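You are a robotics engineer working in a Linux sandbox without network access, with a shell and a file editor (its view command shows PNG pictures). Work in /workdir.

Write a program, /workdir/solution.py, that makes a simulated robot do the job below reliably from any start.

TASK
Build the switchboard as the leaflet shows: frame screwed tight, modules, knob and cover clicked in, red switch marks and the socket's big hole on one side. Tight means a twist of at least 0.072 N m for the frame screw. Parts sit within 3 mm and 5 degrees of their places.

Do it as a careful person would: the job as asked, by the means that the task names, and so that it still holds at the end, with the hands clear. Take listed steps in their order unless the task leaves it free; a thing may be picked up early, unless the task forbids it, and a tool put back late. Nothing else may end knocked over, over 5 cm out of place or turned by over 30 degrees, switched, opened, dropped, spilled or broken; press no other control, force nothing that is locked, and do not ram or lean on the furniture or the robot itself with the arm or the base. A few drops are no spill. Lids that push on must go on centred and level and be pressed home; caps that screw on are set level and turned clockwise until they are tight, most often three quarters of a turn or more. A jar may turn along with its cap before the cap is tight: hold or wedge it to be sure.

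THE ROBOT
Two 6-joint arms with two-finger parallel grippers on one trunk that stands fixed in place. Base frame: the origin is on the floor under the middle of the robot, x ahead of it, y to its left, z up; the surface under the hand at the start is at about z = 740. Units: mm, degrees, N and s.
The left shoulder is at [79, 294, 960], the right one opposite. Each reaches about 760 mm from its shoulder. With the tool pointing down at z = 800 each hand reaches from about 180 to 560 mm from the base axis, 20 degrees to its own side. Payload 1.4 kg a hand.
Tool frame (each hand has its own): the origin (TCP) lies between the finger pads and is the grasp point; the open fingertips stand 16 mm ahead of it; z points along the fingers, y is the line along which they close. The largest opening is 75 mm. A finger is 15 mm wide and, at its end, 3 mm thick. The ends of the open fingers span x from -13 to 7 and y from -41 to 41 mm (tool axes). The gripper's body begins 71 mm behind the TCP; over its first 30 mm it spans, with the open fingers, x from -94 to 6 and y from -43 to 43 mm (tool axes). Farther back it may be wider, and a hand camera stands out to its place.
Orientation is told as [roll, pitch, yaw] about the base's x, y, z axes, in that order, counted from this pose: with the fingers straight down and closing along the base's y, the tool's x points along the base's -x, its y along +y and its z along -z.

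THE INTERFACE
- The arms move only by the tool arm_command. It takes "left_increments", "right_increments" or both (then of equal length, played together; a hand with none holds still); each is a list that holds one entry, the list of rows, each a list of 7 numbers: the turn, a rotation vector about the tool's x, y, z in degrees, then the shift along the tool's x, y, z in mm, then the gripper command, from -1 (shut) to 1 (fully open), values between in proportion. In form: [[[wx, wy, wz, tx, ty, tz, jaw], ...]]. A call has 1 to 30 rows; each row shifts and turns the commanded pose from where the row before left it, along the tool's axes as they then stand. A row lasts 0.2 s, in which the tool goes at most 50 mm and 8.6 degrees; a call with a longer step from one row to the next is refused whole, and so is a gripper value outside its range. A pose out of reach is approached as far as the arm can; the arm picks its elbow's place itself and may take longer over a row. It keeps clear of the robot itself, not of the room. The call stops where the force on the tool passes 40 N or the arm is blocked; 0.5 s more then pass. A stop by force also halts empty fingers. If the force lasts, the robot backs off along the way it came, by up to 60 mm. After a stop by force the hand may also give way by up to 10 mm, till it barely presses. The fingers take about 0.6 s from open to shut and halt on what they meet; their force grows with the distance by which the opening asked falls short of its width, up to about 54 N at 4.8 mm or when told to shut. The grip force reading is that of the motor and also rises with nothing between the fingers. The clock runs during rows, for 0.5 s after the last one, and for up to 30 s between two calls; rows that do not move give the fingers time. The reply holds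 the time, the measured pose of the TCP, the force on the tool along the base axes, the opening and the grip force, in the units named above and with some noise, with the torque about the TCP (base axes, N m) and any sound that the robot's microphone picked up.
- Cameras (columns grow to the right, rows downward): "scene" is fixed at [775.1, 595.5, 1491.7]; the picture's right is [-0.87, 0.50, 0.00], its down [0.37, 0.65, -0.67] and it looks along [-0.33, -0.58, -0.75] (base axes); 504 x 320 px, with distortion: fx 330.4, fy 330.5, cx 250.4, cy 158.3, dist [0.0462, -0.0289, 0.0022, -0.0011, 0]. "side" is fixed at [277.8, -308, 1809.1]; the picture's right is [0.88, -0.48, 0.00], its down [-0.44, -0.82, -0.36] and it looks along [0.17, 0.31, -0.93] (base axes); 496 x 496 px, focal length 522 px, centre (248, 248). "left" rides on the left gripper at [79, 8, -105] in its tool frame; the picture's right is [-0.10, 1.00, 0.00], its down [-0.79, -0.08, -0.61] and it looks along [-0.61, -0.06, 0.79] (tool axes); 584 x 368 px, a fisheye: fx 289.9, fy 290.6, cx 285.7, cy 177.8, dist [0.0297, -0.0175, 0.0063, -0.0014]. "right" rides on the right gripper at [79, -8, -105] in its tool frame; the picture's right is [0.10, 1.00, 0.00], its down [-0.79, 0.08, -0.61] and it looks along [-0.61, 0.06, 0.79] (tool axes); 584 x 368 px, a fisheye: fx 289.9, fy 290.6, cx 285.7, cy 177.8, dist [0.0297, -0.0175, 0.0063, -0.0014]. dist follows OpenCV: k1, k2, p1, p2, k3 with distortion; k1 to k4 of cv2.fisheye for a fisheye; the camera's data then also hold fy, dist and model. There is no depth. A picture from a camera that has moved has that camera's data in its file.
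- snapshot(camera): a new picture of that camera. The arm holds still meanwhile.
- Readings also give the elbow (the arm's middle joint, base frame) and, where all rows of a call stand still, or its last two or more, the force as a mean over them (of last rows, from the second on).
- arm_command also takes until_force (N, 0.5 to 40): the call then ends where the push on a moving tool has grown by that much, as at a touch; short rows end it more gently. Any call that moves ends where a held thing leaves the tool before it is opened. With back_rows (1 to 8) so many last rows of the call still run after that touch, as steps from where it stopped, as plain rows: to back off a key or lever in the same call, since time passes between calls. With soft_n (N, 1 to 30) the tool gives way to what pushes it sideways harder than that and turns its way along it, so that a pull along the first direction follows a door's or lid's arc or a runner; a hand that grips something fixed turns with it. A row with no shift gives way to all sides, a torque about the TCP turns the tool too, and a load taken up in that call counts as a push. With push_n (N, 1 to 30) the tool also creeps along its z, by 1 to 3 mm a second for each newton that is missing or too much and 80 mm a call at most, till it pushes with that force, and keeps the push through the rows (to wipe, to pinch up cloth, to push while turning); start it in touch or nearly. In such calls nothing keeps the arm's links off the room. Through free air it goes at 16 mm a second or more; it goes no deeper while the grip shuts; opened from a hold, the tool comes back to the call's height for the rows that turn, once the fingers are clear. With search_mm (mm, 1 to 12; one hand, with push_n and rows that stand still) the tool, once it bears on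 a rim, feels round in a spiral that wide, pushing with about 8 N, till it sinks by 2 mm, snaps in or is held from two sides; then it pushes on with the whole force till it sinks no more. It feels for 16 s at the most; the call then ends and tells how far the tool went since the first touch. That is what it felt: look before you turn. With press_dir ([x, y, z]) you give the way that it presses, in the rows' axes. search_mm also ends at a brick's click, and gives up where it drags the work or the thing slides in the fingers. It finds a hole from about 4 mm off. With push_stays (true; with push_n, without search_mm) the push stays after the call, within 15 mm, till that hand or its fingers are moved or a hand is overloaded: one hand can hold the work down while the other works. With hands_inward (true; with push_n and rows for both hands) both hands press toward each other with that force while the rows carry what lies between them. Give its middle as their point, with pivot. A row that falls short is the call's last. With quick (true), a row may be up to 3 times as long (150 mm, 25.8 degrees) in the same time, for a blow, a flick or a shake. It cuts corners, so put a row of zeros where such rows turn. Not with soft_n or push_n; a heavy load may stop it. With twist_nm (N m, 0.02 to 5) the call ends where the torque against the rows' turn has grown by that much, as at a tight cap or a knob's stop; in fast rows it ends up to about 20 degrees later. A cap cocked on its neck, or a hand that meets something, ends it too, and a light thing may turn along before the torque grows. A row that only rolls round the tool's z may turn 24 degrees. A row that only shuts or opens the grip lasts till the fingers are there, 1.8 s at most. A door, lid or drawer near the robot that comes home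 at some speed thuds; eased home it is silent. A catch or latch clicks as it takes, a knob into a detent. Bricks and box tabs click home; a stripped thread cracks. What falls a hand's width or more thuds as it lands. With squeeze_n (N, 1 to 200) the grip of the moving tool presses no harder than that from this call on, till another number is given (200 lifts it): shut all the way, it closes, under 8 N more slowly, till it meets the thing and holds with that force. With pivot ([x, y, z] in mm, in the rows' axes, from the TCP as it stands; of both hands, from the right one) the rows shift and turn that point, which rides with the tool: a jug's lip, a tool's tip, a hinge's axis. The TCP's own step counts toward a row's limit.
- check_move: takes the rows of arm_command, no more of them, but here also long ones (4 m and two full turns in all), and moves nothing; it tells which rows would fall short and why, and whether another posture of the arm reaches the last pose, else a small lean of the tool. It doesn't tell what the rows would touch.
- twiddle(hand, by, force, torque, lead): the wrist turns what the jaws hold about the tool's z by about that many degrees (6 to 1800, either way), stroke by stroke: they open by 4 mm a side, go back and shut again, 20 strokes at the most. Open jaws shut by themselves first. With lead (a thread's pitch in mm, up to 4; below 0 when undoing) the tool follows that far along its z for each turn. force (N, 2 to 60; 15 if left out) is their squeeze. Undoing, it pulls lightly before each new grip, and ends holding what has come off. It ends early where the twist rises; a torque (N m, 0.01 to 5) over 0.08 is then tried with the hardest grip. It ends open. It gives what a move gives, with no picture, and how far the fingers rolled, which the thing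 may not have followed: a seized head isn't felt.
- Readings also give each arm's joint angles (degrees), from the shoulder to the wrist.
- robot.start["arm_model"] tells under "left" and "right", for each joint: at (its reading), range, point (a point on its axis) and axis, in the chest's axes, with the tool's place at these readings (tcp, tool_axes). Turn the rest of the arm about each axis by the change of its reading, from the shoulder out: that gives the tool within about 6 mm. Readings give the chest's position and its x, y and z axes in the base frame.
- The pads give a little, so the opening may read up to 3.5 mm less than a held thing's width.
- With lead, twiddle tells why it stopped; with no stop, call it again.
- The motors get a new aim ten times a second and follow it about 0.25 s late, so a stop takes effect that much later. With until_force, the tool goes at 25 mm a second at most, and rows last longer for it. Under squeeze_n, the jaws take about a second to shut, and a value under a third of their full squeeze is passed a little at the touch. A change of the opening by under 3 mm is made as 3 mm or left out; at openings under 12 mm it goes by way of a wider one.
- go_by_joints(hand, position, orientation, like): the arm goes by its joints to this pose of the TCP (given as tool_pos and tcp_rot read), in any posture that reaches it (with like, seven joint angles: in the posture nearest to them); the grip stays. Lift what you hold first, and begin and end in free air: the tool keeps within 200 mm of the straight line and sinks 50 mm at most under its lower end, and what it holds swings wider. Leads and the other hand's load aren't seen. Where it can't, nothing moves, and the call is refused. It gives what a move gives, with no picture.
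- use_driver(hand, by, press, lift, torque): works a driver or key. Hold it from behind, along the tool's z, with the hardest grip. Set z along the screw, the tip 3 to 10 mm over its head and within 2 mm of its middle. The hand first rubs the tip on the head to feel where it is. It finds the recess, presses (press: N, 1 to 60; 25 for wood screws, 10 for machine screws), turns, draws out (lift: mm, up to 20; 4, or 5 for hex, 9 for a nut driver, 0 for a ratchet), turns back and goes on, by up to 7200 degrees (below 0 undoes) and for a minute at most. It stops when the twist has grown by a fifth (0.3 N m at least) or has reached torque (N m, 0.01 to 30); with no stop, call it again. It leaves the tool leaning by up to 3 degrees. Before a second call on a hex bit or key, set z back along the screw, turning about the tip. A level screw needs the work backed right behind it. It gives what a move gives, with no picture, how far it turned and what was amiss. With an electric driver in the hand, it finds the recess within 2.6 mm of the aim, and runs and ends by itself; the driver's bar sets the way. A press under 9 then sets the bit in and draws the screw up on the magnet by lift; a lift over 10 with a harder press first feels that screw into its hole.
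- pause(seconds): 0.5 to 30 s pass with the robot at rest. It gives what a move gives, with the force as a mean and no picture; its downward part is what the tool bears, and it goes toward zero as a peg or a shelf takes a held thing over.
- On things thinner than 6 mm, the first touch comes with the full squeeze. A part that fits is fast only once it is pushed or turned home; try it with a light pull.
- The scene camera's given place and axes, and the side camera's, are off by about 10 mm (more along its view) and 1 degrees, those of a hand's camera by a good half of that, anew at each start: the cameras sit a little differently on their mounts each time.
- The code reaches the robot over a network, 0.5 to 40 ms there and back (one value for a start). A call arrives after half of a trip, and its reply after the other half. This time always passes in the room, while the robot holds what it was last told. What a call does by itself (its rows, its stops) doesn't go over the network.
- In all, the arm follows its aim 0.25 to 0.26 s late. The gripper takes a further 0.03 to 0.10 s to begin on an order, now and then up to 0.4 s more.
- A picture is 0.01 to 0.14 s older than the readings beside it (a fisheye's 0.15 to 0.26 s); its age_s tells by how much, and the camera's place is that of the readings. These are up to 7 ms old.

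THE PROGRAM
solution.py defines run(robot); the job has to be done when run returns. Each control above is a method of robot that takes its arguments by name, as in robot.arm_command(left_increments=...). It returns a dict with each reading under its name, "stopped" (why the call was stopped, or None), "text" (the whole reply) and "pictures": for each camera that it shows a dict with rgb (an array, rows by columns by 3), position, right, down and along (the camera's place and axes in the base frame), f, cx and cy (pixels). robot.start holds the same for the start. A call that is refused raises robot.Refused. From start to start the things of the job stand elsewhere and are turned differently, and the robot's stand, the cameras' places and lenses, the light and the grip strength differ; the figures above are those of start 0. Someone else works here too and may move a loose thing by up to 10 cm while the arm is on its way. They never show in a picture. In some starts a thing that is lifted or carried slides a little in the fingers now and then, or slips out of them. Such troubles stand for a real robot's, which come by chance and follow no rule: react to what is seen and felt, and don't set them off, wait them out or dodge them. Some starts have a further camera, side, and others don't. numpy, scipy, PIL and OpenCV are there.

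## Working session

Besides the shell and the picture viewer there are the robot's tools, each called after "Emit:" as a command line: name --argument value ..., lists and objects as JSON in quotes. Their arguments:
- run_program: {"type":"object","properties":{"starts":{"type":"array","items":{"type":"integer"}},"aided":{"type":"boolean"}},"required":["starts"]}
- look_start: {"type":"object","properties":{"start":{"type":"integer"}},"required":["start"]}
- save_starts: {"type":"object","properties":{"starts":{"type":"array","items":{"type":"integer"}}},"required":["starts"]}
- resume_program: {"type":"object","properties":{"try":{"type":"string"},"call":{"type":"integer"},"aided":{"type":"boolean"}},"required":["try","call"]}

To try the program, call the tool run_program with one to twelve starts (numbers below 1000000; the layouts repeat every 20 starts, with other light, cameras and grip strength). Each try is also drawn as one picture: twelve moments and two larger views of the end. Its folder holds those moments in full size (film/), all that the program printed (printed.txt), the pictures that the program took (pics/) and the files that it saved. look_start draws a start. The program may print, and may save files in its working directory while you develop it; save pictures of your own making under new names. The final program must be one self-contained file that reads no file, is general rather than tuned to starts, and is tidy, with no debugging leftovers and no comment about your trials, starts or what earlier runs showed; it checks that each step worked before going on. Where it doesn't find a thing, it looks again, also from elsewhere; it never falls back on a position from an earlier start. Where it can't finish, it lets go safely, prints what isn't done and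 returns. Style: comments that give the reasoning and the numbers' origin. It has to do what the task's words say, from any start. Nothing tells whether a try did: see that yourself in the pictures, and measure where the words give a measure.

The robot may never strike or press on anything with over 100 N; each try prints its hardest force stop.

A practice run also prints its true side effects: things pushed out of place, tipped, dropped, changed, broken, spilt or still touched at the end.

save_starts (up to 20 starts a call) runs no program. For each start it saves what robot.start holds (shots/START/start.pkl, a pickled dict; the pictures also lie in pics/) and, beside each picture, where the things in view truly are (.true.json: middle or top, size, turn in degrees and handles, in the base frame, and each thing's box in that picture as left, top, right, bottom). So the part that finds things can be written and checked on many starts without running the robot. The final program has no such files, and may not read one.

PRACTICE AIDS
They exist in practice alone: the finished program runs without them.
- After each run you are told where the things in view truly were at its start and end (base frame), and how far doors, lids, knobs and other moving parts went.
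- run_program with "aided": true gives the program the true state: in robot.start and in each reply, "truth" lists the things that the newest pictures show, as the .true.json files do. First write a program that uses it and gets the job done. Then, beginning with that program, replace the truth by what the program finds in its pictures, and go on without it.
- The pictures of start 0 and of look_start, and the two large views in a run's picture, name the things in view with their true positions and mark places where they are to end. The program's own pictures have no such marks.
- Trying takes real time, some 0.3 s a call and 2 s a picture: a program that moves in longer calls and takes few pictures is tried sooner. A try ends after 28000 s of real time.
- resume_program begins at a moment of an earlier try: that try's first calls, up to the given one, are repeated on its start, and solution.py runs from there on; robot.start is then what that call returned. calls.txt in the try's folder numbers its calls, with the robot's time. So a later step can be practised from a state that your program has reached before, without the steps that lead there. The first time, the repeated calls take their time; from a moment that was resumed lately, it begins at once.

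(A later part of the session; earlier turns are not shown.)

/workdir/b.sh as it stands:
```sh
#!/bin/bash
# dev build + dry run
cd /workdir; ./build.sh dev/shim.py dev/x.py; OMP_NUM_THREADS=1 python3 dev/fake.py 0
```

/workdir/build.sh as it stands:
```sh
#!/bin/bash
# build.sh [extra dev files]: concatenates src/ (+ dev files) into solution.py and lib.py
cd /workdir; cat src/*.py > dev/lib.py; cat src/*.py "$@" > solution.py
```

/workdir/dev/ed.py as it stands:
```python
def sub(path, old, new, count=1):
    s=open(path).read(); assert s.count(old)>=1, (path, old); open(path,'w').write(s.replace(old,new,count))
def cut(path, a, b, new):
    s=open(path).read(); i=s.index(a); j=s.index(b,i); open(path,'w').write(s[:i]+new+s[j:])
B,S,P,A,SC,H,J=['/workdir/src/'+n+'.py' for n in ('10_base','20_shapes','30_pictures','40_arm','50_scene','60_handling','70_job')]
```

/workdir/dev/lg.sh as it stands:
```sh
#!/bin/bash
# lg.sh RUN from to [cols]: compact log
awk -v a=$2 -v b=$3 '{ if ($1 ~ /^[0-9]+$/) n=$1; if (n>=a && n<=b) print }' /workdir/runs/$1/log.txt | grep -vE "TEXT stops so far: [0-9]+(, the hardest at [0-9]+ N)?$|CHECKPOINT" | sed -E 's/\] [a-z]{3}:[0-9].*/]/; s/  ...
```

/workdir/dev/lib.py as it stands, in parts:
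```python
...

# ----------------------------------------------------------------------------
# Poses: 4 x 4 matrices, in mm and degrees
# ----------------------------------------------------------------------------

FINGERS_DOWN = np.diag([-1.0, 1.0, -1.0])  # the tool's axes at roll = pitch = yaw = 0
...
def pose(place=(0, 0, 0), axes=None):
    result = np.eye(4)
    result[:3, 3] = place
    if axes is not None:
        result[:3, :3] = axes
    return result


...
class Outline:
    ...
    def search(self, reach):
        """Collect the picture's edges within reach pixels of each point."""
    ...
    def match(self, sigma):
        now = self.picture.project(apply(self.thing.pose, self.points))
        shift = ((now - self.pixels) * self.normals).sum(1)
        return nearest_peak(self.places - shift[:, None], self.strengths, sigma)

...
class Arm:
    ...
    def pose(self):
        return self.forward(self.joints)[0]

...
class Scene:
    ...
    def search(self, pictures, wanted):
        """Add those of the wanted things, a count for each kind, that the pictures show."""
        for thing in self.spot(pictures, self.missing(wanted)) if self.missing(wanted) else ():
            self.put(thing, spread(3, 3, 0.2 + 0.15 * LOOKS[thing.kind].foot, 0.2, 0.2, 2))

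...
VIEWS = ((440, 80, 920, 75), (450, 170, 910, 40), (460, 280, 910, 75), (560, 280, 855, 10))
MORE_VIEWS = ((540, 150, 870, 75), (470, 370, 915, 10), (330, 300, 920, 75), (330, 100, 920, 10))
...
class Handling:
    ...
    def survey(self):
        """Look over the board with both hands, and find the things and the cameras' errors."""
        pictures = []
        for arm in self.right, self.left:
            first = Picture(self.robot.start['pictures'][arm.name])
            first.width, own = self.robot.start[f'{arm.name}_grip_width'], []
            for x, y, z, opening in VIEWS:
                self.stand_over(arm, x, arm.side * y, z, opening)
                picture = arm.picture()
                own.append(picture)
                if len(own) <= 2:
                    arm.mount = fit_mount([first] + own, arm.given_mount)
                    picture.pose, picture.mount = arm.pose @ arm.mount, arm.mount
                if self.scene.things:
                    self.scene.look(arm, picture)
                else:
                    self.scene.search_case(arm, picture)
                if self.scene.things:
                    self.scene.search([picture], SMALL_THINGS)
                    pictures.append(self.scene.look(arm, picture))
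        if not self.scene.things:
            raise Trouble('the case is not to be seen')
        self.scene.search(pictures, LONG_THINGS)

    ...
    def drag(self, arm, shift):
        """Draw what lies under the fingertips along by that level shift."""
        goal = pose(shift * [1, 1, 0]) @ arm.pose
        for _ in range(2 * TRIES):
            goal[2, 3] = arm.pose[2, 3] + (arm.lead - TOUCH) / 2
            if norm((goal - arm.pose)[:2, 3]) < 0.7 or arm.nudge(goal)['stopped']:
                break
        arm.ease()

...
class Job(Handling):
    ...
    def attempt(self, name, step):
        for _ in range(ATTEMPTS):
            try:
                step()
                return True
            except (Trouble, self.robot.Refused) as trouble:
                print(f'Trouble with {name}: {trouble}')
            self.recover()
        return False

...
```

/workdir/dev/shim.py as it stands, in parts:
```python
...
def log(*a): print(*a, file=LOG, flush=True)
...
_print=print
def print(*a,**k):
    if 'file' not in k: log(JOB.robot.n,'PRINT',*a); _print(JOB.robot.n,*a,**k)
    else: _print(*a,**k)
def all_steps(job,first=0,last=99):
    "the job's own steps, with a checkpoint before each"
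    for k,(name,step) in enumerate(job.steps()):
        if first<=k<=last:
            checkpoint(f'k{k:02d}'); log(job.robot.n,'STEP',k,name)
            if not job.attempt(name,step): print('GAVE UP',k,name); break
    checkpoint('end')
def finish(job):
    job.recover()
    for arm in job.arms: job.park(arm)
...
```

```bash
cd /workdir && cat > /tmp/e4.py <<'EOF'
exec(open('/workdir/dev/ed.py').read())
sub(H,'''        """Draw what lies under the fingertips along by that level shift."""
        goal = pose(shift * [1, 1, 0]) @ arm.pose''','''        """Draw what lies under the fingertips along by that level shift.  The pads give and
        skid, so they go half as far again."""
        goal = pose(1.5 * shift * [1, 1, 0]) @ arm.pose''')
sub(H,'''            for x, y, z, opening in VIEWS:
                self.stand_over''','''            for x, y, z, opening in VIEWS + MORE_VIEWS:
                if len(own) >= len(VIEWS) and self.scene.things:
                    break
                self.stand_over''')
sub(J,'''            except (Trouble, self.robot.Refused) as trouble:
                print(f'Trouble with {name}''','''            except (*TROUBLES, self.robot.Refused) as trouble:
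                print(f'Trouble with {name}''')
sub(J,'''            except (Trouble, self.robot.Refused) as trouble:
                print(f'Trouble with clearing''','''            except (*TROUBLES, self.robot.Refused) as trouble:
                print(f'Trouble with clearing''')
sub(B,'''

# ----------------------------------------------------------------------------
# Poses''','''

# A picture that shows too little can also make a fit fail in its arithmetic.
TROUBLES = (Trouble, ArithmeticError, LookupError, ValueError)

# ----------------------------------------------------------------------------
# Poses''')
sub('/workdir/dev/shim.py','''    if 'file' not in k: log(JOB.robot.n,'PRINT',*a); _print(JOB.robot.n,*a,**k)''','''    if 'file' not in k:
        log(JOB.robot.n,'PRINT',*a); _print(JOB.robot.n,*a,**k)
        if sys.exc_info()[0] not in (None,Trouble): log(traceback.format_exc())''')
EOF
python3 /tmp/e4.py
cat > dev/x.py <<'EOF'

RESUME=None
def steps(job):
    all_steps(job); finish(job)
EOF
./b.sh | tail -5
```

```text
press left [-12. -12. -89.] 15 [ 31.  50.  65.  57.  77. -58.]
636 Trouble with fitting the fuse in slot 1: the fuse does not snap in
639 GAVE UP 6 fitting the fuse in slot 1
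643 real 14 s
fake ok
```

```bash
cd /workdir && cat dev/fake.py
```

```text
"offline kinematic stand-in: python3 dev/fake.py [start]"
import sys,pickle,runpy,os,numpy as np
sys.path.insert(0,'/workdir/dev')
import lib
from scipy.spatial.transform import Rotation
class Fake:
    class Refused(Exception): pass
    def __init__(s,n):
        s.start=pickle.load(open(f'/workdir/shots/{n}/start.pkl','rb')); s.r={k:v for k,v in s.start.items() if k!='pictures'}; s.r.setdefault('text',''); s.r.setdefault('stopped',None)
        s.arms={a:lib.Arm(s,a) for a in ('left','right')}; s.t=0
    def arm_command(s,**kw):
        for a,A in s.arms.items():
            rows=kw.get(a+'_increments')
            if not rows: continue
            T=A.reading; q=A.joints; assert len(rows[0])<=30
            for r in rows[0]:
                assert np.linalg.norm(r[:3])<=8.6 and np.linalg.norm(r[3:6])<=50,r
                T=lib.moved(T,np.r_[r[3:6],r[:3]]); q,e=A.chain.solve(T,q)
                if e>1: print('SHORT',a,T[:3,3],e)
            s.r=dict(s.r); s.r[a+'_tool_pos']=T[:3,3]; s.r[a+'_tcp_rot']=Rotation.from_matrix(T[:3,:3]@lib.FINGERS_DOWN).as_euler('xyz',degrees=True)
            s.r[a+'_joint angles']=np.insert(q,2,0); s.r[a+'_grip_width']=(r[6]+1)*37.5 if r[6]>-1 else getattr(s,'w',0); A.take(s.r)
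        s.r['stopped']=None
        if 'twist_nm' in kw:
            s.t+=1
            A=[a for a in G['JOB'].arms if a.name+'_increments' in kw][0]; sc=min(G['JOB'].scene.of_kind('screw'),key=lambda t:lib.distance(t.pose,A.pose)); sc.pose=lib.raised(sc.pose,-0.45*(sc.pose[2,3]>774.3))
            if s.t%14>11: s.r['stopped']='torque'
        return s.r
    def snapshot(s,camera): return dict(pictures=s.start['pictures'],text='')
    def pause(s,seconds): return s.r
    def twiddle(s,**k): return s.r
if __name__=='__main__':
    os.chdir('/tmp'); G={'__name__':'sol'}; exec(compile(open('/workdir/solution.py').read(),'/workdir/solution.py','exec'),G)
    from s4 import TRUE
    def look(self,arm,picture=None):
        for t in self.things: t.quality=0.9
        if arm.held: self.carry_along(arm,arm.pose)
        return picture or arm.picture()
    def case(self,arm,p):
        for k,x,y,z in TRUE: self.put(G['Thing'](k,lib.upright(x,y,z)),lib.spread(1,1,1,1,1,1))
    _pick=G['Job'].pick
    def pick(self,arm,thing,grip,width,*a,**k): F.w=width-1; return _pick(self,arm,thing,grip,width,*a,**k)
    G['Job'].pick=pick
    _bd=G['Job'].bear_down
    def bd(self,arm): print('press',arm.name,np.round(lib.angles(arm.pose[:3,:3]@lib.FINGERS_DOWN)),round(180-lib.tilt_of(arm.pose)),arm.joints.round()); return True
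    G['Job'].bear_down=bd
    G['_look']=look; G['Scene'].search_case=case; G['fit_mount']=lambda p,m:m
    F=Fake(int(sys.argv[1]) if sys.argv[1:] else 0)
    if G.get('RESUME'):
        j=G['restore'](G['Spy'](F),'/workdir/runs/'+G['RESUME'])
        for a in j.arms: F.r={**F.r,**{k:v for k,v in a.reply.items() if k.startswith(a.name)}}; F.arms[a.name].chain=a.chain; F.arms[a.name].take(F.r)
    G['run'](F); print('fake ok')
```

```bash
cd /workdir && sed -i "s/arm.joints.round()); return True/arm.joints.round()); arm.snaps+=1/" dev/fake.py && ./b.sh | tail -5
```

```text
press right [ 12. -12.  89.] 15 [ 15.  38.  86.  52.  76. -74.]
press right [ 12. -12.  89.] 15 [ 22.  41.  81.  52.  76. -68.]
press right [ 12. -12.  89.] 15 [ 29.  48.  72.  52.  77. -60.]
1043 real 22 s
fake ok
```

Emit:
run_program --starts '[15,16,19,22]' --aided true

```text
start 15: the program ran to its end; ended at 1684 s after 1281 calls; force stops 0; side effects: none; picture: runs/034_start15/film.png
truly, at the start (base frame, mm): module frame middle [575.0, -75.0, 763.0], turned -90.0 degrees; fuse module middle [460.0, 145.0, 765.0], turned -90.0 degrees; indicator module middle [460.0, 265.0, 765.0], turned -90.0 degrees; switch module middle [550.0, 145.0, 765.0], turned -90.0 degrees; switch module middle [550.0, 205.0, 765.0], turned -90.0 degrees; switch module middle [550.0, 265.0, 765.0], turned -90.0 degrees; switch module middle [640.0, 205.0, 765.0], turned -90.0 degrees; bell module middle [460.0, 205.0, 765.0], turned -90.0 degrees; dimmer module middle [460.0, -310.0, 768.0], turned -90.0 degrees; socket module middle [460.0, -395.0, 763.0], turned -90.0 degrees; dimmer knob middle [545.0, -310.0, 756.0], turned -90.0 degrees; cover plate middle [680.0, -75.0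, 763.0], turned -90.0 degrees; yellow t-shirt middle [549.0, 492.0, 772.0], its own corners (two of the hem, then the upper outer ends) [[545.0, 571.0, 741.0], [553.0, 499.0, 741.0], [451.0, 443.0, 741.0], [626.0, 547.0, 741.0]], the middle of its top edge [526.0, 408.0, 745.0], 20% lying open; cross screwdriver middle [620.0, -410.0, 763.0], turned -180.0 degrees
truly, at the end (base frame, mm): module frame middle [471.0, -74.0, 787.0], turned -90.0 degrees; frame screw middle [470.0, -222.0, 785.0], turned -104.0 degrees; fuse module middle [471.0, 51.0, 789.0], turned -90.0 degrees; indicator module middle [471.0, 26.0, 789.0], turned -90.0 degrees; switch module middle [471.0, 1.0, 789.0], turned -90.0 degrees; switch module middle [471.0, -24.0, 789.0], turned -90.0 degrees; switch module middle [471.0, -74.0, 790.0], turned -90.0 degrees; switch module middle [471.0, -49.0, 790.0], turned -90.0 degrees; bell module middle [471.0, -99.0, 789.0], turned -90.0 degrees; dimmer module middle [471.0, -136.0, 793.0], turned -90.0 degrees; socket module middle [471.0, -186.0, 788.0], turned -90.0 degrees; dimmer knob middle [471.0, -136.0, 811.0], turned -91.0 degrees; cover plate middle [471.0, -74.0, 798.0], turned -90.0 degrees; yellow t-shirt middle [549.0, 492.0, 772.0], its own corners (two of the hem, then the upper outer ends) [[545.0, 571.0, 741.0], [553.0, 499.0, 741.0], [451.0, 443.0, 741.0], [626.0, 547.0, 741.0]], the middle of its top edge [526.0, 408.0, 745.0], 20% lying open; switchboard case middle [470.0, -74.0, 768.0], turned -90.0 degrees; cross screwdriver middle [620.0, -410.0, 763.0], turned -180.0 degrees
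1281 real 3229 s

start 16: the program ran to its end; ended at 1637 s after 1281 calls; force stops 0; side effects: none; picture: runs/034_start16/film.png
truly, at the start (base frame, mm): module frame middle [575.0, -75.0, 763.0], turned -90.0 degrees; fuse module middle [460.0, 145.0, 765.0], turned -90.0 degrees; indicator module middle [460.0, 265.0, 765.0], turned -90.0 degrees; switch module middle [550.0, 145.0, 765.0], turned -90.0 degrees; switch module middle [550.0, 205.0, 765.0], turned -90.0 degrees; switch module middle [550.0, 265.0, 765.0], turned -90.0 degrees; switch module middle [640.0, 205.0, 765.0], turned -90.0 degrees; bell module middle [460.0, 205.0, 765.0], turned -90.0 degrees; dimmer module middle [460.0, -310.0, 768.0], turned -90.0 degrees; socket module middle [460.0, -395.0, 763.0], turned -90.0 degrees; dimmer knob middle [545.0, -310.0, 756.0], turned -90.0 degrees; cover plate middle [680.0, -75.0, 763.0], turned -90.0 degrees; switchboard case middle [470.0, -75.0, 768.0], turned -90.0 degrees; yellow t-shirt middle [549.0, 492.0, 772.0], its own corners (two of the hem, then the upper outer ends) [[545.0, 571.0, 741.0], [553.0, 499.0, 741.0], [451.0, 443.0, 741.0], [626.0, 547.0, 741.0]], the middle of its top edge [526.0, 408.0, 745.0], 20% lying open; switchboard board middle [570.0, -75.0, 749.0], turned -90.0 degrees
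truly, at the end (base frame, mm): module frame middle [471.0, -74.0, 787.0], turned -90.0 degrees; frame screw middle [471.0, 73.0, 785.0], turned -102.0 degrees; fuse module middle [471.0, 51.0, 789.0], turned -90.0 degrees; indicator module middle [471.0, 26.0, 789.0], turned -90.0 degrees; switch module middle [472.0, 1.0, 790.0], turned -90.0 degrees; switch module middle [471.0, -24.0, 789.0], turned -90.0 degrees; switch module middle [472.0, -74.0, 789.0], turned -90.0 degrees; switch module middle [471.0, -49.0, 789.0], turned -90.0 degrees; bell module middle [471.0, -99.0, 790.0], turned -90.0 degrees; dimmer module middle [471.0, -137.0, 793.0], turned -90.0 degrees; socket module middle [471.0, -187.0, 788.0], turned -90.0 degrees; dimmer knob middle [471.0, -137.0, 811.0], turned -90.0 degrees; cover plate middle [471.0, -74.0, 798.0], turned -90.0 degrees; yellow t-shirt middle [549.0, 492.0, 772.0], its own corners (two of the hem, then the upper outer ends) [[545.0, 571.0, 741.0], [553.0, 499.0, 741.0], [451.0, 443.0, 741.0], [626.0, 547.0, 741.0]], the middle of its top edge [526.0, 408.0, 745.0], 20% lying open; switchboard case middle [471.0, -75.0, 768.0], turned -90.0 degrees; cross screwdriver middle [620.0, -410.0, 763.0], turned -180.0 degrees
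1281 real 3098 s

start 19: the program ran to its end; ended at 1733 s after 1267 calls; force stops 0; side effects: none; picture: runs/034_start19/film.png
truly, at the start (base frame, mm): module frame middle [575.0, -75.0, 763.0], turned -90.0 degrees; fuse module middle [460.0, 145.0, 765.0], turned -90.0 degrees; indicator module middle [460.0, 265.0, 765.0], turned -90.0 degrees; switch module middle [550.0, 145.0, 765.0], turned -90.0 degrees; switch module middle [550.0, 205.0, 765.0], turned -90.0 degrees; switch module middle [550.0, 265.0, 765.0], turned -90.0 degrees; switch module middle [640.0, 205.0, 765.0], turned -90.0 degrees; bell module middle [460.0, 205.0, 765.0], turned -90.0 degrees; dimmer module middle [460.0, -310.0, 768.0], turned -90.0 degrees; socket module middle [460.0, -395.0, 763.0], turned -90.0 degrees; dimmer knob middle [545.0, -310.0, 756.0], turned -90.0 degrees; cover plate middle [680.0, -75.0, 763.0], turned -90.0 degrees; switchboard case middle [470.0, -75.0, 768.0], turned -90.0 degrees; yellow t-shirt middle [549.0, 492.0, 772.0], its own corners (two of the hem, then the upper outer ends) [[545.0, 571.0, 741.0], [553.0, 499.0, 741.0], [451.0, 443.0, 741.0], [626.0, 547.0, 741.0]], the middle of its top edge [526.0, 408.0, 745.0], 20% lying open; switchboard board middle [570.0, -75.0, 749.0], turned -90.0 degrees
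truly, at the end (base frame, mm): module frame middle [471.0, -75.0, 787.0], turned -90.0 degrees; frame screw middle [471.0, 73.0, 785.0], turned -101.0 degrees; fuse module middle [471.0, 50.0, 789.0], turned -90.0 degrees; indicator module middle [471.0, 25.0, 789.0], turned -90.0 degrees; switch module middle [471.0, 0.0, 789.0], turned -90.0 degrees; switch module middle [471.0, -25.0, 789.0], turned -90.0 degrees; switch module middle [472.0, -75.0, 790.0], turned -90.0 degrees; switch module middle [472.0, -50.0, 789.0], turned -90.0 degrees; bell module middle [471.0, -100.0, 789.0], turned -90.0 degrees; dimmer module middle [471.0, -137.0, 793.0], turned -90.0 degrees; socket module middle [471.0, -187.0, 788.0], turned -90.0 degrees; dimmer knob middle [471.0, -137.0, 811.0], turned -91.0 degrees; cover plate middle [471.0, -75.0, 798.0], turned -90.0 degrees; yellow t-shirt middle [549.0, 492.0, 772.0], its own corners (two of the hem, then the upper outer ends) [[545.0, 571.0, 741.0], [553.0, 499.0, 741.0], [451.0, 443.0, 741.0], [626.0, 547.0, 741.0]], the middle of its top edge [526.0, 408.0, 745.0], 20% lying open; switchboard case middle [471.0, -75.0, 768.0], turned -90.0 degrees; cross screwdriver middle [620.0, -410.0, 763.0], turned 180.0 degrees
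1267 real 3361 s

start 22: the program ran to its end; ended at 1632 s after 1221 calls; force stops 0; side effects: none; picture: runs/034_start22/film.png
truly, at the start (base frame, mm): module frame middle [575.0, -75.0, 763.0], turned -90.0 degrees; fuse module middle [460.0, 145.0, 765.0], turned -90.0 degrees; indicator module middle [460.0, 265.0, 765.0], turned -90.0 degrees; switch module middle [550.0, 145.0, 765.0], turned -90.0 degrees; switch module middle [550.0, 205.0, 765.0], turned -90.0 degrees; switch module middle [550.0, 265.0, 765.0], turned -90.0 degrees; switch module middle [640.0, 205.0, 765.0], turned -90.0 degrees; bell module middle [460.0, 205.0, 765.0], turned -90.0 degrees; dimmer module middle [460.0, -310.0, 768.0], turned -90.0 degrees; socket module middle [460.0, -395.0, 763.0], turned -90.0 degrees; dimmer knob middle [545.0, -310.0, 756.0], turned -90.0 degrees; cover plate middle [680.0, -75.0, 763.0], turned -90.0 degrees; switchboard case middle [470.0, -75.0, 768.0], turned -90.0 degrees; yellow t-shirt middle [549.0, 492.0, 772.0], its own corners (two of the hem, then the upper outer ends) [[545.0, 571.0, 741.0], [553.0, 499.0, 741.0], [451.0, 443.0, 741.0], [626.0, 547.0, 741.0]], the middle of its top edge [526.0, 408.0, 745.0], 20% lying open; switchboard board middle [570.0, -75.0, 749.0], turned -90.0 degrees; cross screwdriver middle [620.0, -410.0, 763.0], turned -180.0 degrees
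truly, at the end (base frame, mm): module frame middle [471.0, -73.0, 787.0], turned -90.0 degrees; fuse module middle [472.0, 52.0, 789.0], turned -90.0 degrees; indicator module middle [472.0, 27.0, 789.0], turned -90.0 degrees; switch module middle [472.0, 2.0, 790.0], turned -90.0 degrees; switch module middle [472.0, -23.0, 790.0], turned -90.0 degrees; switch module middle [472.0, -73.0, 790.0], turned -90.0 degrees; switch module middle [472.0, -48.0, 790.0], turned -90.0 degrees; bell module middle [472.0, -98.0, 790.0], turned -90.0 degrees; dimmer module middle [471.0, -136.0, 793.0], turned -90.0 degrees; socket module middle [471.0, -186.0, 788.0], turned -90.0 degrees; dimmer knob middle [471.0, -136.0, 811.0], turned -91.0 degrees; cover plate middle [471.0, -73.0, 798.0], turned -90.0 degrees; switchboard case middle [471.0, -74.0, 768.0], turned -90.0 degrees; yellow t-shirt middle [549.0, 492.0, 772.0], its own corners (two of the hem, then the upper outer ends) [[545.0, 571.0, 741.0], [553.0, 499.0, 741.0], [451.0, 443.0, 741.0], [626.0, 547.0, 741.0]], the middle of its top edge [526.0, 408.0, 745.0], 20% lying open; cross screwdriver middle [620.0, -410.0, 763.0], turned -180.0 degrees; switchboard board middle [570.0, -75.0, 749.0], turned -90.0 degrees
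1221 real 2995 s
```

```bash
cd /workdir && cp -r src /workdir/old/src_034 && for s in 15 16 19 22; do r=runs/034_start$s; echo "== $s"; cat $r/printed.txt | tail -3; grep -E "TEXT" $r/log.txt | sed -E 's/^[0-9]+ +//' | cut -c1-90 | sort | uniq -c | sort -rn | head -8; grep CHECKPOINT $r/log.txt | awk '{printf "%s:%d ", $2, $5}'; echo; done
```

```text
== 15
1281 real 3229 s
     11 TEXT heard: snap
      6 TEXT stopped in row 4 (left hand): the torque grew by the amount asked; the commanded pose
      3 TEXT stopped in row 5 (left hand): the torque grew by the amount asked; the commanded pose
      1 TEXT stopped in row 6 (left hand): the torque grew by the amount asked; the commanded pose
      1 TEXT stopped in row 4 (right hand): the torque grew by the amount asked; the commanded pos
      1 TEXT stopped in row 17 (right hand): the torque grew by the amount asked; the commanded po
      1 TEXT stopped in row 10 (left hand): the torque grew by the amount asked; the commanded pos
k00:0 k01:35 k02:103 k03:216 k04:257 k05:641 k06:935 k07:1001 k08:1078 k09:1155 k10:1223 k11:1292 k12:1362 k13:1431 k14:1493 k15:1554 k16:1612 end:1675 
== 16
1281 real 3098 s
     11 TEXT heard: snap
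      7 TEXT stopped in row 4 (left hand): the torque grew by the amount asked; the commanded pose
      2 TEXT stopped in row 6 (left hand): the torque grew by the amount asked; the commanded pose
      1 TEXT stopped in row 9 (left hand): the torque grew by the amount asked; the commanded pose
      1 TEXT stopped in row 8 (left hand): the torque grew by the amount asked; the commanded pose
      1 TEXT stopped in row 7 (left hand): the torque grew by the amount asked; the commanded pose
      1 TEXT stopped in row 5 (left hand): the torque grew by the amount asked; the commanded pose
      1 TEXT stopped in row 4 (right hand): the torque grew by the amount asked; the commanded pos
k00:0 k01:33 k02:101 k03:139 k04:179 k05:590 k06:878 k07:941 k08:1002 k09:1067 k10:1148 k11:1223 k12:1291 k13:1360 k14:1427 k15:1494 k16:1554 end:1627 
== 19
1267 real 3361 s
     11 TEXT heard: snap
      1 TEXT stopped in row 8 (left hand): the torque grew by the amount asked; the commanded pose
      1 TEXT stopped in row 13 (right hand): the torque grew by the amount asked; the commanded po
      1 TEXT stopped in row 12 (left hand): the torque grew by the amount asked; the commanded pos
      1 TEXT stopped in row 11 (right hand): the torque grew by the amount asked; the commanded po
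k00:0 k01:34 k02:102 k03:258 k04:298 k05:600 k06:897 k07:964 k08:1042 k09:1110 k10:1180 k11:1256 k12:1329 k13:1399 k14:1464 k15:1541 k16:1603 end:1724 
== 22
1221 real 2995 s
     11 TEXT heard: snap
      1 TEXT stopped in row 8 (left hand): the torque grew by the amount asked; the commanded pose
      1 TEXT stopped in row 4 (right hand): the torque grew by the amount asked; the commanded pos
      1 TEXT stopped in row 13 (right hand): the torque grew by the amount asked; the commanded po
      1 TEXT stopped in row 12 (left hand): the torque grew by the amount asked; the commanded pos
k00:0 k01:35 k02:103 k03:164 k04:203 k05:499 k06:790 k07:852 k08:916 k09:985 k10:1053 k11:1119 k12:1190 k13:1261 k14:1332 k15:1392 k16:1454 end:1623 
```

View /workdir/runs/034_start22/film.png

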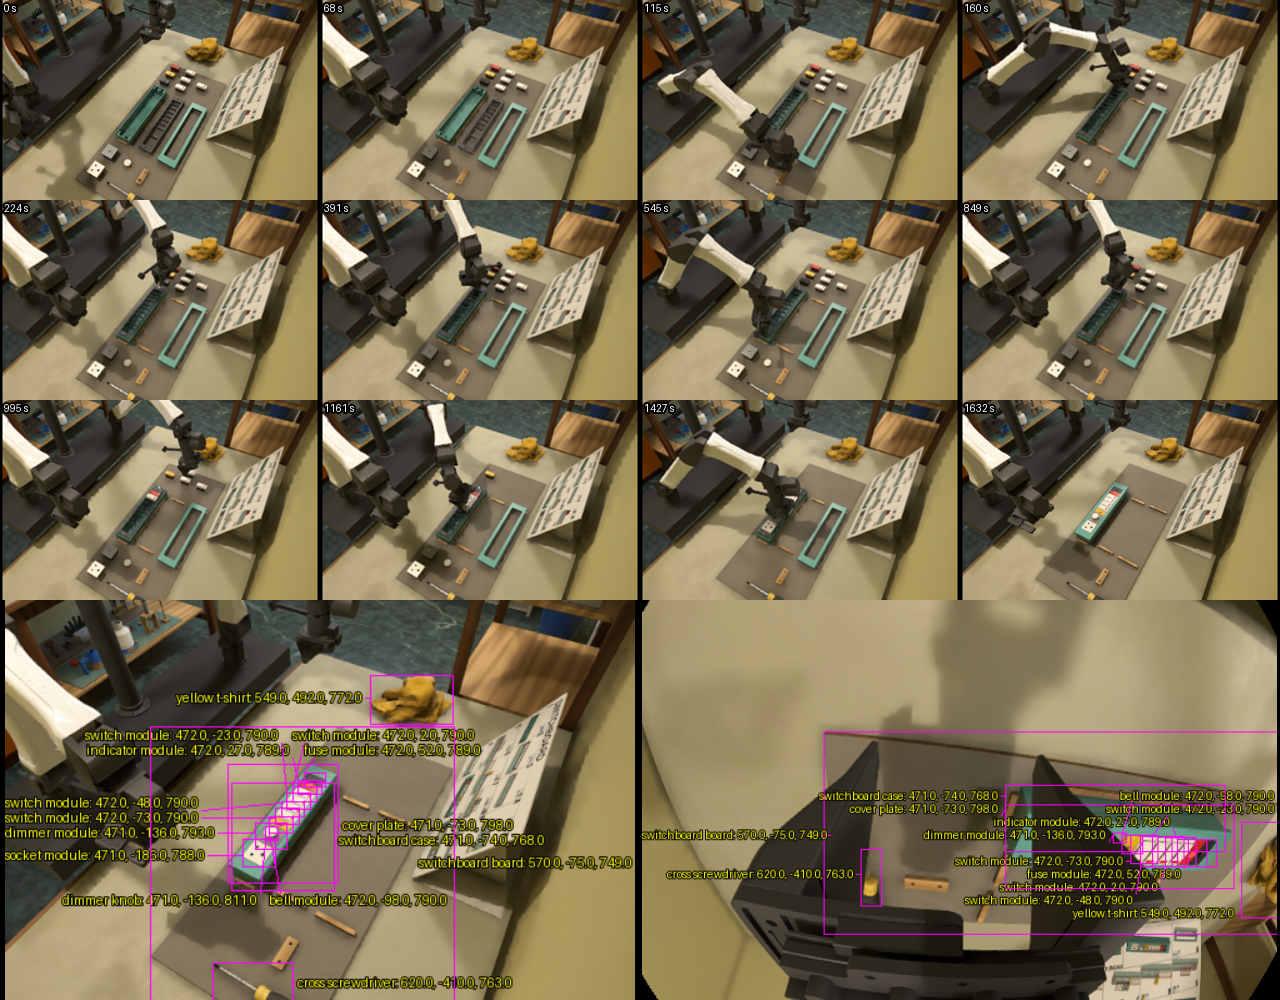

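```bash
cd /workdir && for s in 15 16 19 22; do r=runs/034_start$s; grep -E "STEP (2|3|4|5|6|16) " $r/log.txt | awk '{printf "%s:%s ", $3, $1}'; echo; done; cat > dev/tl.py <<'EOF'
import sys,re
# tighten summary
L=open(f'/workdir/runs/{sys.argv[1]}/log.txt').read().split('\n'); step=None; out=[]
for i,l in enumerate(L):
    m=re.match(r'\d+ STEP (\d+)',l)
    if m: step=int(m[1]); out.append('\n'+l+': ') if step in(4,5) else 0
    if step in(4,5):
        if 'twist_nm' in l:
            st=re.search(r'stopped in row (\d+)',L[i-1]); tz=re.search(r'Tz (\S+) w (\S+)',l)
            out.append(f"[{l.split()[2]}{'!'+st[1] if st else ''} Tz{tz[1]} w{tz[2]}")
        m=re.search(r'moved screw (\S+) .*\] \[\s*\S+\s+\S+\s+(\S+)\s*\]\[.* yaw (\S+) tilt .* z \[(\S+),',l)
        if m: out.append(f' z{m[2]}/{m[4]} y{m[3]}] ')
print(''.join(out).replace('.0',''))
EOF
for s in 15 16 19; do python3 dev/tl.py 034_start$s; done
```

```text
2:68 3:159 4:205 5:419 6:552 16:1211 
2:68 3:111 4:156 5:397 6:530 16:1209 
2:68 3:186 4:230 5:363 6:496 16:1173 
2:69 3:125 4:170 5:303 6:436 16:1105 

205 STEP 4 tightening the left screw:  z778.2/779 y-90] [28 Tz0.11 w7.7 z777.5/778 y61] [28 Tz09 w7.7[28 Tz07 w7.8[28 Tz07 w7.7[28 Tz0.16 w7.7 z778.5/776 y-57] [28 Tz0.11 w7.8[28 Tz08 w7.7 z778.2/775 y-115] [28 Tz09 w7.7 z778.6/775 y35] [28 Tz01 w7.8[28 Tz04 w7.7[28!10 Tz-08 w7.7[25!4 Tz-06 w7.6[25!4 Tz-06 w7.7 z777.3/774 y-89] [25!4 Tz-08 w7.7[25!4 Tz-0.11 w7.7[25!4 Tz-06 w7.6[25!4 Tz-05 w7.7[25!5 Tz-09 w7.7[25!5 Tz-08 w7.7[25!5 Tz-05 w7.7[25!6 Tz-04 w7.7
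419 STEP 5 tightening the right screw:  z778./779 y-86]  z778./779 y-86]  z778./779 y-86] [28 Tz09 w7.7 z777.5/778 y67] [28 Tz09 w7.8 z777.2/778 y-142] [28 Tz0.13 w7.7 z776.7/777 y10] [28 Tz0.12 w7.7 z776.3/777 y160] [28 Tz08 w7.8 z775.8/776 y-49] [28 Tz06 w7.7 z775.3/776 y102] [28 Tz07 w7.7 z774.9/775 y-109] [28 Tz08 w7.8 z774.4/775 y42] [28 Tz03 w7.7 z773.9/775 y-168] [28 Tz03 w7.7 z773.5/774 y-19] [28!17 Tz-05 w7.7 z773.1/774 y-104] [25!4 Tz-08 w7.6 z773./774 y-104] 

156 STEP 4 tightening the left screw: [28 Tz09 w7.7[28 Tz08 w7.7 z777./778 y-148] [28 Tz0.11 w7.7[28 Tz08 w7.7[28 Tz05 w7.7[28 Tz09 w7.7 z777.5/776 y94] [28 Tz07 w7.7 z777.9/775 y-115] [28 Tz09 w7.7 z777.6/775 y34] [28 Tz0.1 w7.7 z777.4/775 y-175] [28 Tz0.12 w7.7[28!10 Tz-03 w7.7 z778./774 y-84] [25!8 Tz-08 w7.3 z778.3/774 y-94] [25!5 Tz-0.17 w7.7 z778.1/774 y-94] [25!6 Tz-04 w7.7[25!4 Tz-0.11 w7.4[25!6 Tz-03 w7.7 z778.5/774 y-99] [25!7 Tz-07 w7.7 z778.7/774 y-101] [25!4 Tz-09 w7.6 z778.4/774 y-102] [25!4 Tz-06 w7.4[25!4 Tz-06 w7.7[25!4 Tz-07 w7.7[25!4 Tz-0.12 w7.6 z777.4/774 y-102] [25!4 Tz-09 w7.6[25!9 Tz-04 w7.6
397 STEP 5 tightening the right screw:  z778.1/779 y-92]  z778./779 y-92]  z778./779 y-92] [28 Tz0.11 w7.7 z776.5/774 y-103]  z777.5/778 y60] [28 Tz04 w7.7 z776.5/774 y-103]  z777.1/778 y-151] [28 Tz0.1 w7.8 z776.6/777 y0] [28 Tz08 w7.7 z776.4/777 y151] [28 Tz0.1 w7.7 z775.8/776 y-58] [28 Tz0.11 w7.7 z775.2/776 y96] [28 Tz08 w7.7 z774.8/775 y-112] [28 Tz08 w7.7 z774.2/775 y39] [28 Tz0.11 w7.7 z773.4/775 y-170] [28 Tz0.11 w7.7 z773./774 y-20] [28!14 Tz-06 w7.7 z772.9/774 y-106] [25!4 Tz-0.1 w7.7 z772.9/774 y-107] 

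230 STEP 4 tightening the left screw:  z778.5/779 y-88] [28 Tz03 w7.7[28 Tz0.13 w7.7[28 Tz06 w7.7 z777.3/777 y5] [28 Tz06 w7.7[28 Tz0.13 w7.7 z776.4/776 y-55]  z780.5/779 y-90] [28 Tz0.1 w7.7[28 Tz03 w7.7[28 Tz08 w7.7[28 Tz0.1 w7.7[28 Tz0.1 w7.7[28!12 Tz-09 w7.7 z780.5/779 y-89] [25!8 Tz-06 w7.7
363 STEP 5 tightening the right screw:  z780./779 y-89]  z779.7/779 y-89]  z779.8/779 y-89] [28 Tz09 w7.7 z780./778 y63] [28 Tz0.11 w7.7 z780.1/778 y-145] [28 Tz0.1 w7.7 z779.5/777 y9] [28 Tz0.15 w7.7 z779.2/777 y160] [28 Tz08 w7.7 z778.7/776 y-48] [28 Tz0.11 w7.7 z778.2/776 y103] [28 Tz04 w7.7 z777.8/776 y-107] [28 Tz0.13 w7.7 z777.5/775 y44] [28 Tz0.1 w7.7 z776.9/775 y-166] [28 Tz05 w7.7 z776.5/774 y-16] [28!13 Tz-0.1 w7.7 z776.4/774 y-100] [25!11 Tz-0.1 w7.7 z776.4/774 y-102] 
```

```bash
cd /workdir && for s in 15 16 19 22; do awk '/STEP 4/{f=1} /STEP 5/{printf "| "} /STEP 6/{f=0} f' runs/034_start$s/log.txt | grep -E "squeeze_n" | sed -E 's/.*tip \[([^]]*)\].*/\1/' | awk '{printf "%s ", $3}'; echo; done; dev/lg.sh 034_start19 84 186 130 | grep -vE "rest<|move<go" | head -90
```

```text
790.3 790.2 789.8 790. 790. 790.2 790.3 790.2 790.1 790.3 790. 789.9 789.9 789.9 789.9 789.9 789.8 790.2 790.1 789.9 790. 789.9 789.8 789.6 789.8 789.8 789.7 789.9 789.9 789.9 789.7 789.9 789.7 
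790.4 790.2 790.1 790.5 790.4 790.5 790.5 790.7 790.7 790.9 790.5 790.2 790.5 790.5 790.6 790.6 790.5 790.6 790.5 790.5 790.4 790.7 790.6 790.6 790.5 790. 789.9 789.6 789.6 789.7 789.7 789.9 789.9 789.6 789.8 789.9 
790.2 790. 789.8 789.9 789.6 790. 789.7 790. 789.8 790.2 790.1 789.9 790.5 790.3 790.4 790.2 790.2 790.1 790.2 790. 789.8 790. 789.9 789.8 
790.7 790.5 790.4 790.3 790.6 790.4 790.6 790.8 790.6 790.5 790.2 790.5 790.2 790. 789.7 789.9 789.7 789.6 790.1 789.8 790. 789.8 789.9 789.8 
84 r 4 [619.9 -306 780.6] lag [2.7 -0.1 6.2] F [-2.5 1.7 -1.1] w 7.7 move<rise
86 LOOK right [0.2 -0.6 0.3 0 0 -0]
 held screw 0.55 dgrip [0.4 -0.1 0.6 -0.1 -0.3 -0] [622.1 -306.9 765.8][-0.8 0.4 1.2] true [623, -306, 777] y-90 t4 z [766, 789]
90 r 3 [468.1 73.4 829.7] lag [-0.2 -0.8 -3.7] F [-1.4 -1.3 1.2] w 7.7 miss [0.5 0.4 -0.4] close_in
92 LOOK right [-0.1 -0.4 0.4 0 -0 -0.1]
 held screw 0.76 dgrip [0 -0.3 0 -0.5 0.1 -0] [470.7 72.7 815][-0.2 0.1 1.2] true [471, 74, 827] y-90 t5 z [815, 838]
93 r 3 [467.7 72.5 818.3] lag [-0.5 -0.2 -3.9] F [-0.1 0.5 0.5] w 7.7 miss [0.2 -0.4 0] close_in
95 LOOK right [-0 -0.3 -0.1 -0 0 0]
 held screw 0.59 dgrip [0.1 -0 0 -0.1 -0.4 -0] [469.9 72 803.9][-0.3 -0.2 1.2] true [471, 73, 815] y-90 t5 z [804, 827]
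96 r 1 [466.8 71.1 812.2] lag [0.1 1.4 -1] F [-3.9 -5.9 -0.6] w 7.7 miss [-0.6 -1.6 -2.8] creep
97 r 1 [469.1 73.2 813.1] lag [-1.6 1.2 -0.9] F [8 9.6 -0.5] w 7.7 miss [1.6 0.1 -0.1] creep
98 r 1 [466.4 72.9 808.8] lag [-0.5 1.2 1.7] F [6.2 7 0.1] w 7.7 miss [-1.1 0 -2.6] creep
99 r 1 [466.8 72.4 809.3] lag [0.1 1.8 2] F [5 6 -1.7] w 7.7 miss [-0.6 -0.6 -0.3] creep
100 r 1 [466.3 73.9 809.5] lag [1.2 0.9 0.3] F [-2 -3.4 -0.7] w 7.7 miss [-1.1 0.9 1.7] creep
101 r 1 [468.9 75.2 810.2] lag [-0.2 -1.2 -3.9] F [3.1 3.4 1] w 7.7 miss [1.4 2.1 4.1] creep
102 r 2 [468.2 74.2 805.7] lag [-0.9 -2.4 -5.4] F [2.7 2.2 2.4] w 7.7 miss [0.7 1.2 1.5] creep
103 r 1 [468.8 73.6 806.1] lag [-2.2 -2.9 -9.2] F [7.1 8.1 1.8] w 7.7 miss [1.3 0.4 3.7] creep
104 r 2 [468.8 73.5 805.3] lag [-3.5 -3.4 -13.8] F [1.7 2.1 4.5] w 7.7 miss [1.3 0.4 4.7] creep
105 r 1 [468.9 73.7 806.4] lag [-0.7 -0.8 -3.5] F [8.3 8.6 1.5] w 7.7 ease<sink
106 r 1 [468 74 806.1] lag [-1.2 -1.8 -3.1] F [5.6 5.4 1.1] w 7.7 miss [0.5 1 -0.3] sink
108 r 60 [467.4 73.4 805.4] lag [-4.7 -4.5 -9.9] F [-0.6 -0.9 1.6] w 7.7 feel_around<sink
109 r 2 [467.6 73.4 805.1] lag [-4.9 -4.9 -16.3] F [2.5 3.7 4.8] w 7.7 miss [0.1 0.5 6.3] creep
110 r 1 [468.5 72.6 805.5] lag [-1.6 0.1 -2.7] F [0.2 1.7 -0.3] w 7.7 ease<insert
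111 r 4 [466.7 71.3 821] lag [1.6 1.1 7.5] F [-1 0.4 -1.5] w 7.7 move<rise
113 r 1 [468.5 74 821.7] lag [0.6 0.1 3.1] F [2.9 3.5 -1] w 7.7 miss [0.9 1 4.3] insert
115 LOOK right [0.4 0.2 -0.1 -0 0 -0]
 held screw 0.43 dgrip [0 0 0 0 0 0] [470 74 807.2][0.4 -0.2 1.1] true [471, 76, 819] y-90 t5 z [807, 830]
116 r 1 [467.2 73.2 821.1] lag [1 0.1 0.6] F [-2.3 -1.6 -1] w 7.7 miss [-0.4 0.1 2.4] creep
117 r 1 [467.6 73.3 819.8] lag [0.9 -0.1 -2.4] F [-1.5 -2.5 -0.4] w 7.7 miss [0.1 0.2 2.9] creep
118 r 1 [468.3 74.4 816.9] lag [0.1 -1.4 -4.3] F [1.3 3 1] w 7.7 miss [0.8 1.3 1.8] creep
119 r 1 [467.6 72.9 811.2] lag [-0.1 -1.2 -2.2] F [-4.9 -4.8 0] w 7.7 miss [0.2 -0.2 -2] creep
120 r 1 [467.5 73 811.5] lag [-0.2 -1.1 -2.3] F [-1.4 -0.5 0.9] w 7.7 miss [0.1 -0.1 0.1] creep
121 r 1 [467 72.5 809.9] lag [0.3 -0.6 -2.5] F [0.5 1.7 0.6] w 7.7 miss [-0.4 -0.5 0.3] creep
122 r 1 [466.9 72 807.8] lag [0.8 0.4 -2.5] F [-9.3 -8.9 -0.4] w 7.7 miss [-0.6 -1 0] creep
123 r 1 [466.7 75.1 806.6] lag [1.7 -1.7 -3.1] F [7.7 7.2 0.7] w 7.7 miss [-0.8 2.1 0.6] creep
124 r 1 [468.9 73.7 805.6] lag [0.3 -2.3 -4.5] F [4 4.6 3.3] w 7.7 miss [1.4 0.6 1.4] creep
125 r 1 [468.8 73.8 805.4] lag [-1 -2.9 -7.5] F [-0.4 1.6 2.8] w 7.7 miss [1.3 0.7 3] creep
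126 r 2 [469 73.8 805.6] lag [-2.4 -3.7 -12.6] F [6.2 6.6 2.9] w 7.7 miss [1.4 0.7 4.9] creep
127 r 1 [468.7 73.9 805.6] lag [-0.2 -0.8 -2.4] F [-1.6 -0.9 2] w 7.7 ease<sink
128 r 1 [467.4 73.2 805.9] lag [-0 -0.9 -2.6] F [0 -0.4 1.7] w 7.7 miss [-0.1 0.1 0.3] sink
130 r 60 [467.4 73.5 804.9] lag [-4.3 -4.5 -9.7] F [-1.8 -1.1 1.4] w 7.7 feel_around<sink
131 r 2 [467.8 73.3 804.6] lag [-4.5 -4.7 -15.4] F [2.2 2.1 4.9] w 7.7 miss [0.3 0.3 5.8] creep
132 r 1 [467.7 73.4 805] lag [-0.6 -0.7 -2.7] F [-5.5 -7.4 0.3] w 7.7 ease<insert
133 r 4 [466.6 71.7 823.5] lag [1 1.5 4.5] F [-6.3 -6.1 -0.8] w 7.7 move<rise
135 r 2 [468.3 73 818] lag [0.2 1.1 3.6] F [4.9 5.8 -0.2] w 7.7 miss [0.8 -0.1 0.6] insert
137 LOOK right [0.4 0.3 -0.3 0 0 -0]
 held screw 0.45 dgrip [0 0 0 0 -0 0] [469.7 73.1 803.3][0.2 0.2 1.2] true [471, 75, 815] y-90 t4 z [803, 826]
138 r 1 [468.4 73.3 817] lag [-0.6 0.9 1.8] F [4.4 4.9 0.8] w 7.7 miss [0.8 0.2 2] creep
139 r 1 [467.1 73.6 814.8] lag [-0.1 0.4 0.2] F [1.9 1.9 0.2] w 7.7 miss [-0.5 0.5 1.6] creep
140 r 1 [466 73.8 812.7] lag [1.4 -0.5 -1] F [-8.9 -11 -0.8] w 7.7 miss [-1.5 0.9 1.2] creep
141 r 1 [468.7 73.1 812.4] lag [0.3 -0.5 -3.8] F [1.8 3.2 1.1] w 7.7 miss [1 0.1 2.7] creep
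142 r 1 [467.6 73 808] lag [0.3 -0.5 -4] F [-0.1 0.5 1.6] w 7.7 miss [0 0 0.1] creep
143 r 1 [468.5 73 807] lag [-0.7 -0.6 -4.9] F [-0.7 -0.3 1.3] w 7.7 miss [0.9 -0 0.9] creep
144 r 1 [468.3 73.3 805.6] lag [-1.3 -0.9 -6.2] F [1 2.3 2.1] w 7.7 miss [0.6 0.3 1.3] creep
145 r 1 [468.1 73.2 805.2] lag [-1.9 -1 -9] F [-5.1 -5.2 0.6] w 7.7 miss [0.4 0.2 2.7] creep
146 r 1 [468 73.6 804.5] lag [-2.3 -1.5 -12.8] F [-7.3 -9 2] w 7.7 miss [0.4 0.5 3.8] creep
147 r 1 [468.3 73.3 805.7] lag [-0.7 0 -3.6] F [-1.7 -2.3 0.1] w 7.7 ease<sink
148 r 1 [468.3 73.3 805.6] lag [-1.4 -0.3 -3.6] F [-1.2 -0.9 0.1] w 7.7 miss [0.6 0.3 -0.1] sink
150 r 60 [467.7 74.2 805.2] lag [-5 -4.4 -10.3] F [2 1.4 2.1] w 7.7 feel_around<sink
151 r 2 [468.2 73.9 804.8] lag [-5.7 -5.1 -16.2] F [3.7 4.5 5.2] w 7.7 miss [0.6 0.9 5.9] creep
152 r 1 [468.7 73.4 805.3] lag [-1.3 -0.2 -2.8] F [-5.9 -5.3 0.4] w 7.7 ease<insert
153 r 4 [467.1 72 821.6] lag [1.4 1.2 6.7] F [-3.2 -2 -1] w 7.7 move<rise
155 r 1 [468.8 74.2 821] lag [0.3 0 3.1] F [3 4.3 0.2] w 7.7 miss [1.1 1.1 3.7] insert
157 LOOK right [0 -0.1 0 -0 0 -0]
 held screw 0.75 dgrip [1.2 0.6 0.6 1 -4.4 0.1] [471.9 74.3 807.2][1.2 -4.4 1.4] true [472, 75, 818] y-90 t4 z [807, 829]
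158 r 1 [467.1 75.2 824.2] lag [1.2 -2 -3] F [-10.1 -10.5 -1.2] w 7.7 miss [-0.6 2.3 5.9] creep
159 r 2 [469 72.4 815.1] lag [-0.4 -1.8 -1.7] F [-4.1 -3.5 -0.7] w 7.7 miss [1.5 -0.3 -1.3] creep
160 r 1 [466.9 69.9 809.4] lag [0.1 0.8 3.6] F [9.9 11.3 -1.2] w 7.7 miss [-0.5 -2.6 -5.3] creep
161 r 1 [466.1 72.2 812.4] lag [1.4 1.2 4.1] F [9.6 9.9 0] w 7.7 miss [-1.4 -0.4 -0.4] creep
162 r 1 [468.9 72.8 814.1] lag [-0 1.3 1] F [7.2 8.1 -0.6] w 7.7 miss [1.4 -0 3] creep
163 r 2 [466.8 73.3 807.3] lag [0.7 0.7 3] F [9.7 10.4 -1.4] w 7.7 miss [-0.7 0.6 -2] creep
164 r 1 [468.4 71.4 806.8] lag [-0.2 2 3.7] F [8 9.1 -0.1] w 7.7 miss [0.9 -1.3 -0.7] creep
165 r 1 [466.5 72.9 806.1] lag [0.8 1.8 3.2] F [-3.3 -3.3 -1.2] w 7.7 miss [-1 0.2 0.4] creep
166 r 1 [466.5 73.8 806.8] lag [1.7 0.8 0.3] F [-10.6 -11.4 -1] w 7.7 miss [-0.9 1.1 2.9] creep
167 r 1 [469.7 74.7 806.4] lag [-0.5 -1 -4.2] F [1.6 1.4 0.7] w 7.7 miss [2.1 1.8 4.4] creep
168 r 2 [469.5 74.8 806.3] lag [-2.5 -3 -10.3] F [6.4 6.7 2.5] w 7.7 miss [1.9 1.9 6] creep
169 r 1 [469.3 75.1 806.6] lag [-0.3 -0.9 -2.6] F [6.8 7.1 2.7] w 7.7 ease<sink
170 r 1 [467.9 72.8 806] lag [-0.6 -1 -2] F [1.8 1.6 0] w 7.7 miss [0.3 0.1 -0.7] sink
172 r 60 [464.6 71.9 793] lag [-1.1 -3.1 2.8] F [3.2 2.7 -0.1] w 7.7 feel_around<sink
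173 r 2 [465.4 70.8 793.8] lag [0.7 -1.3 7.5] F [5.5 6.5 -1.1] w 7.7 miss [-1.8 -1.7 -4.7] creep
174 r 2 [464.5 71.7 795.2] lag [3.5 -0.5 10.7] F [3.1 2 -2] w 7.7 miss [-2.8 -0.8 -3.2] creep
175 r 1 [465.4 71.5 795.6] lag [5.4 0.7 9.1] F [8.9 10.1 -0.7] w 7.7 miss [-2.1 -1.2 1.7] creep
176 r 1 [465.2 71.5 793.1] lag [1.5 0.1 4.6] F [2.9 2.6 -0.9] w 7.7 ease<sink
177 r 1 [465.3 71.1 793.4] lag [3.5 1.6 4.3] F [-4.6 -5.5 -2] w 7.7 miss [-2.1 -1.5 0.4] sink
179 r 60 [465.8 71.5 792] lag [-0.6 -1.7 -8.9] F [3 2.7 3.3] w 7.7 feel_around<sink
180 r 1 [464.8 72.7 792.4] lag [2 -1.8 -7.4] F [4.7 3.2 0.2] w 7.7 miss [-2.6 0.1 -1.5] creep
181 r 1 [466.3 71.4 792.8] lag [3.2 -0.6 -6.2] F [5.3 6.5 3.1] w 7.7 miss [-1.1 -1.1 -1.2] creep
182 r 1 [465.7 71.6 792.6] lag [1.8 -0.3 -2] F [-1.3 -0.9 -1.9] w 7.7 ease<release
183 r 3 [466.1 71.2 792.5] lag [1.3 -0 -1.9] F [-2.2 -2.7 0.1] w 17.8 grip<release
184 r 4 [464.3 70.1 811.1] lag [1.7 0.9 6.4] F [-3.7 -3.4 -1.6] w 17.8 move<rise
```

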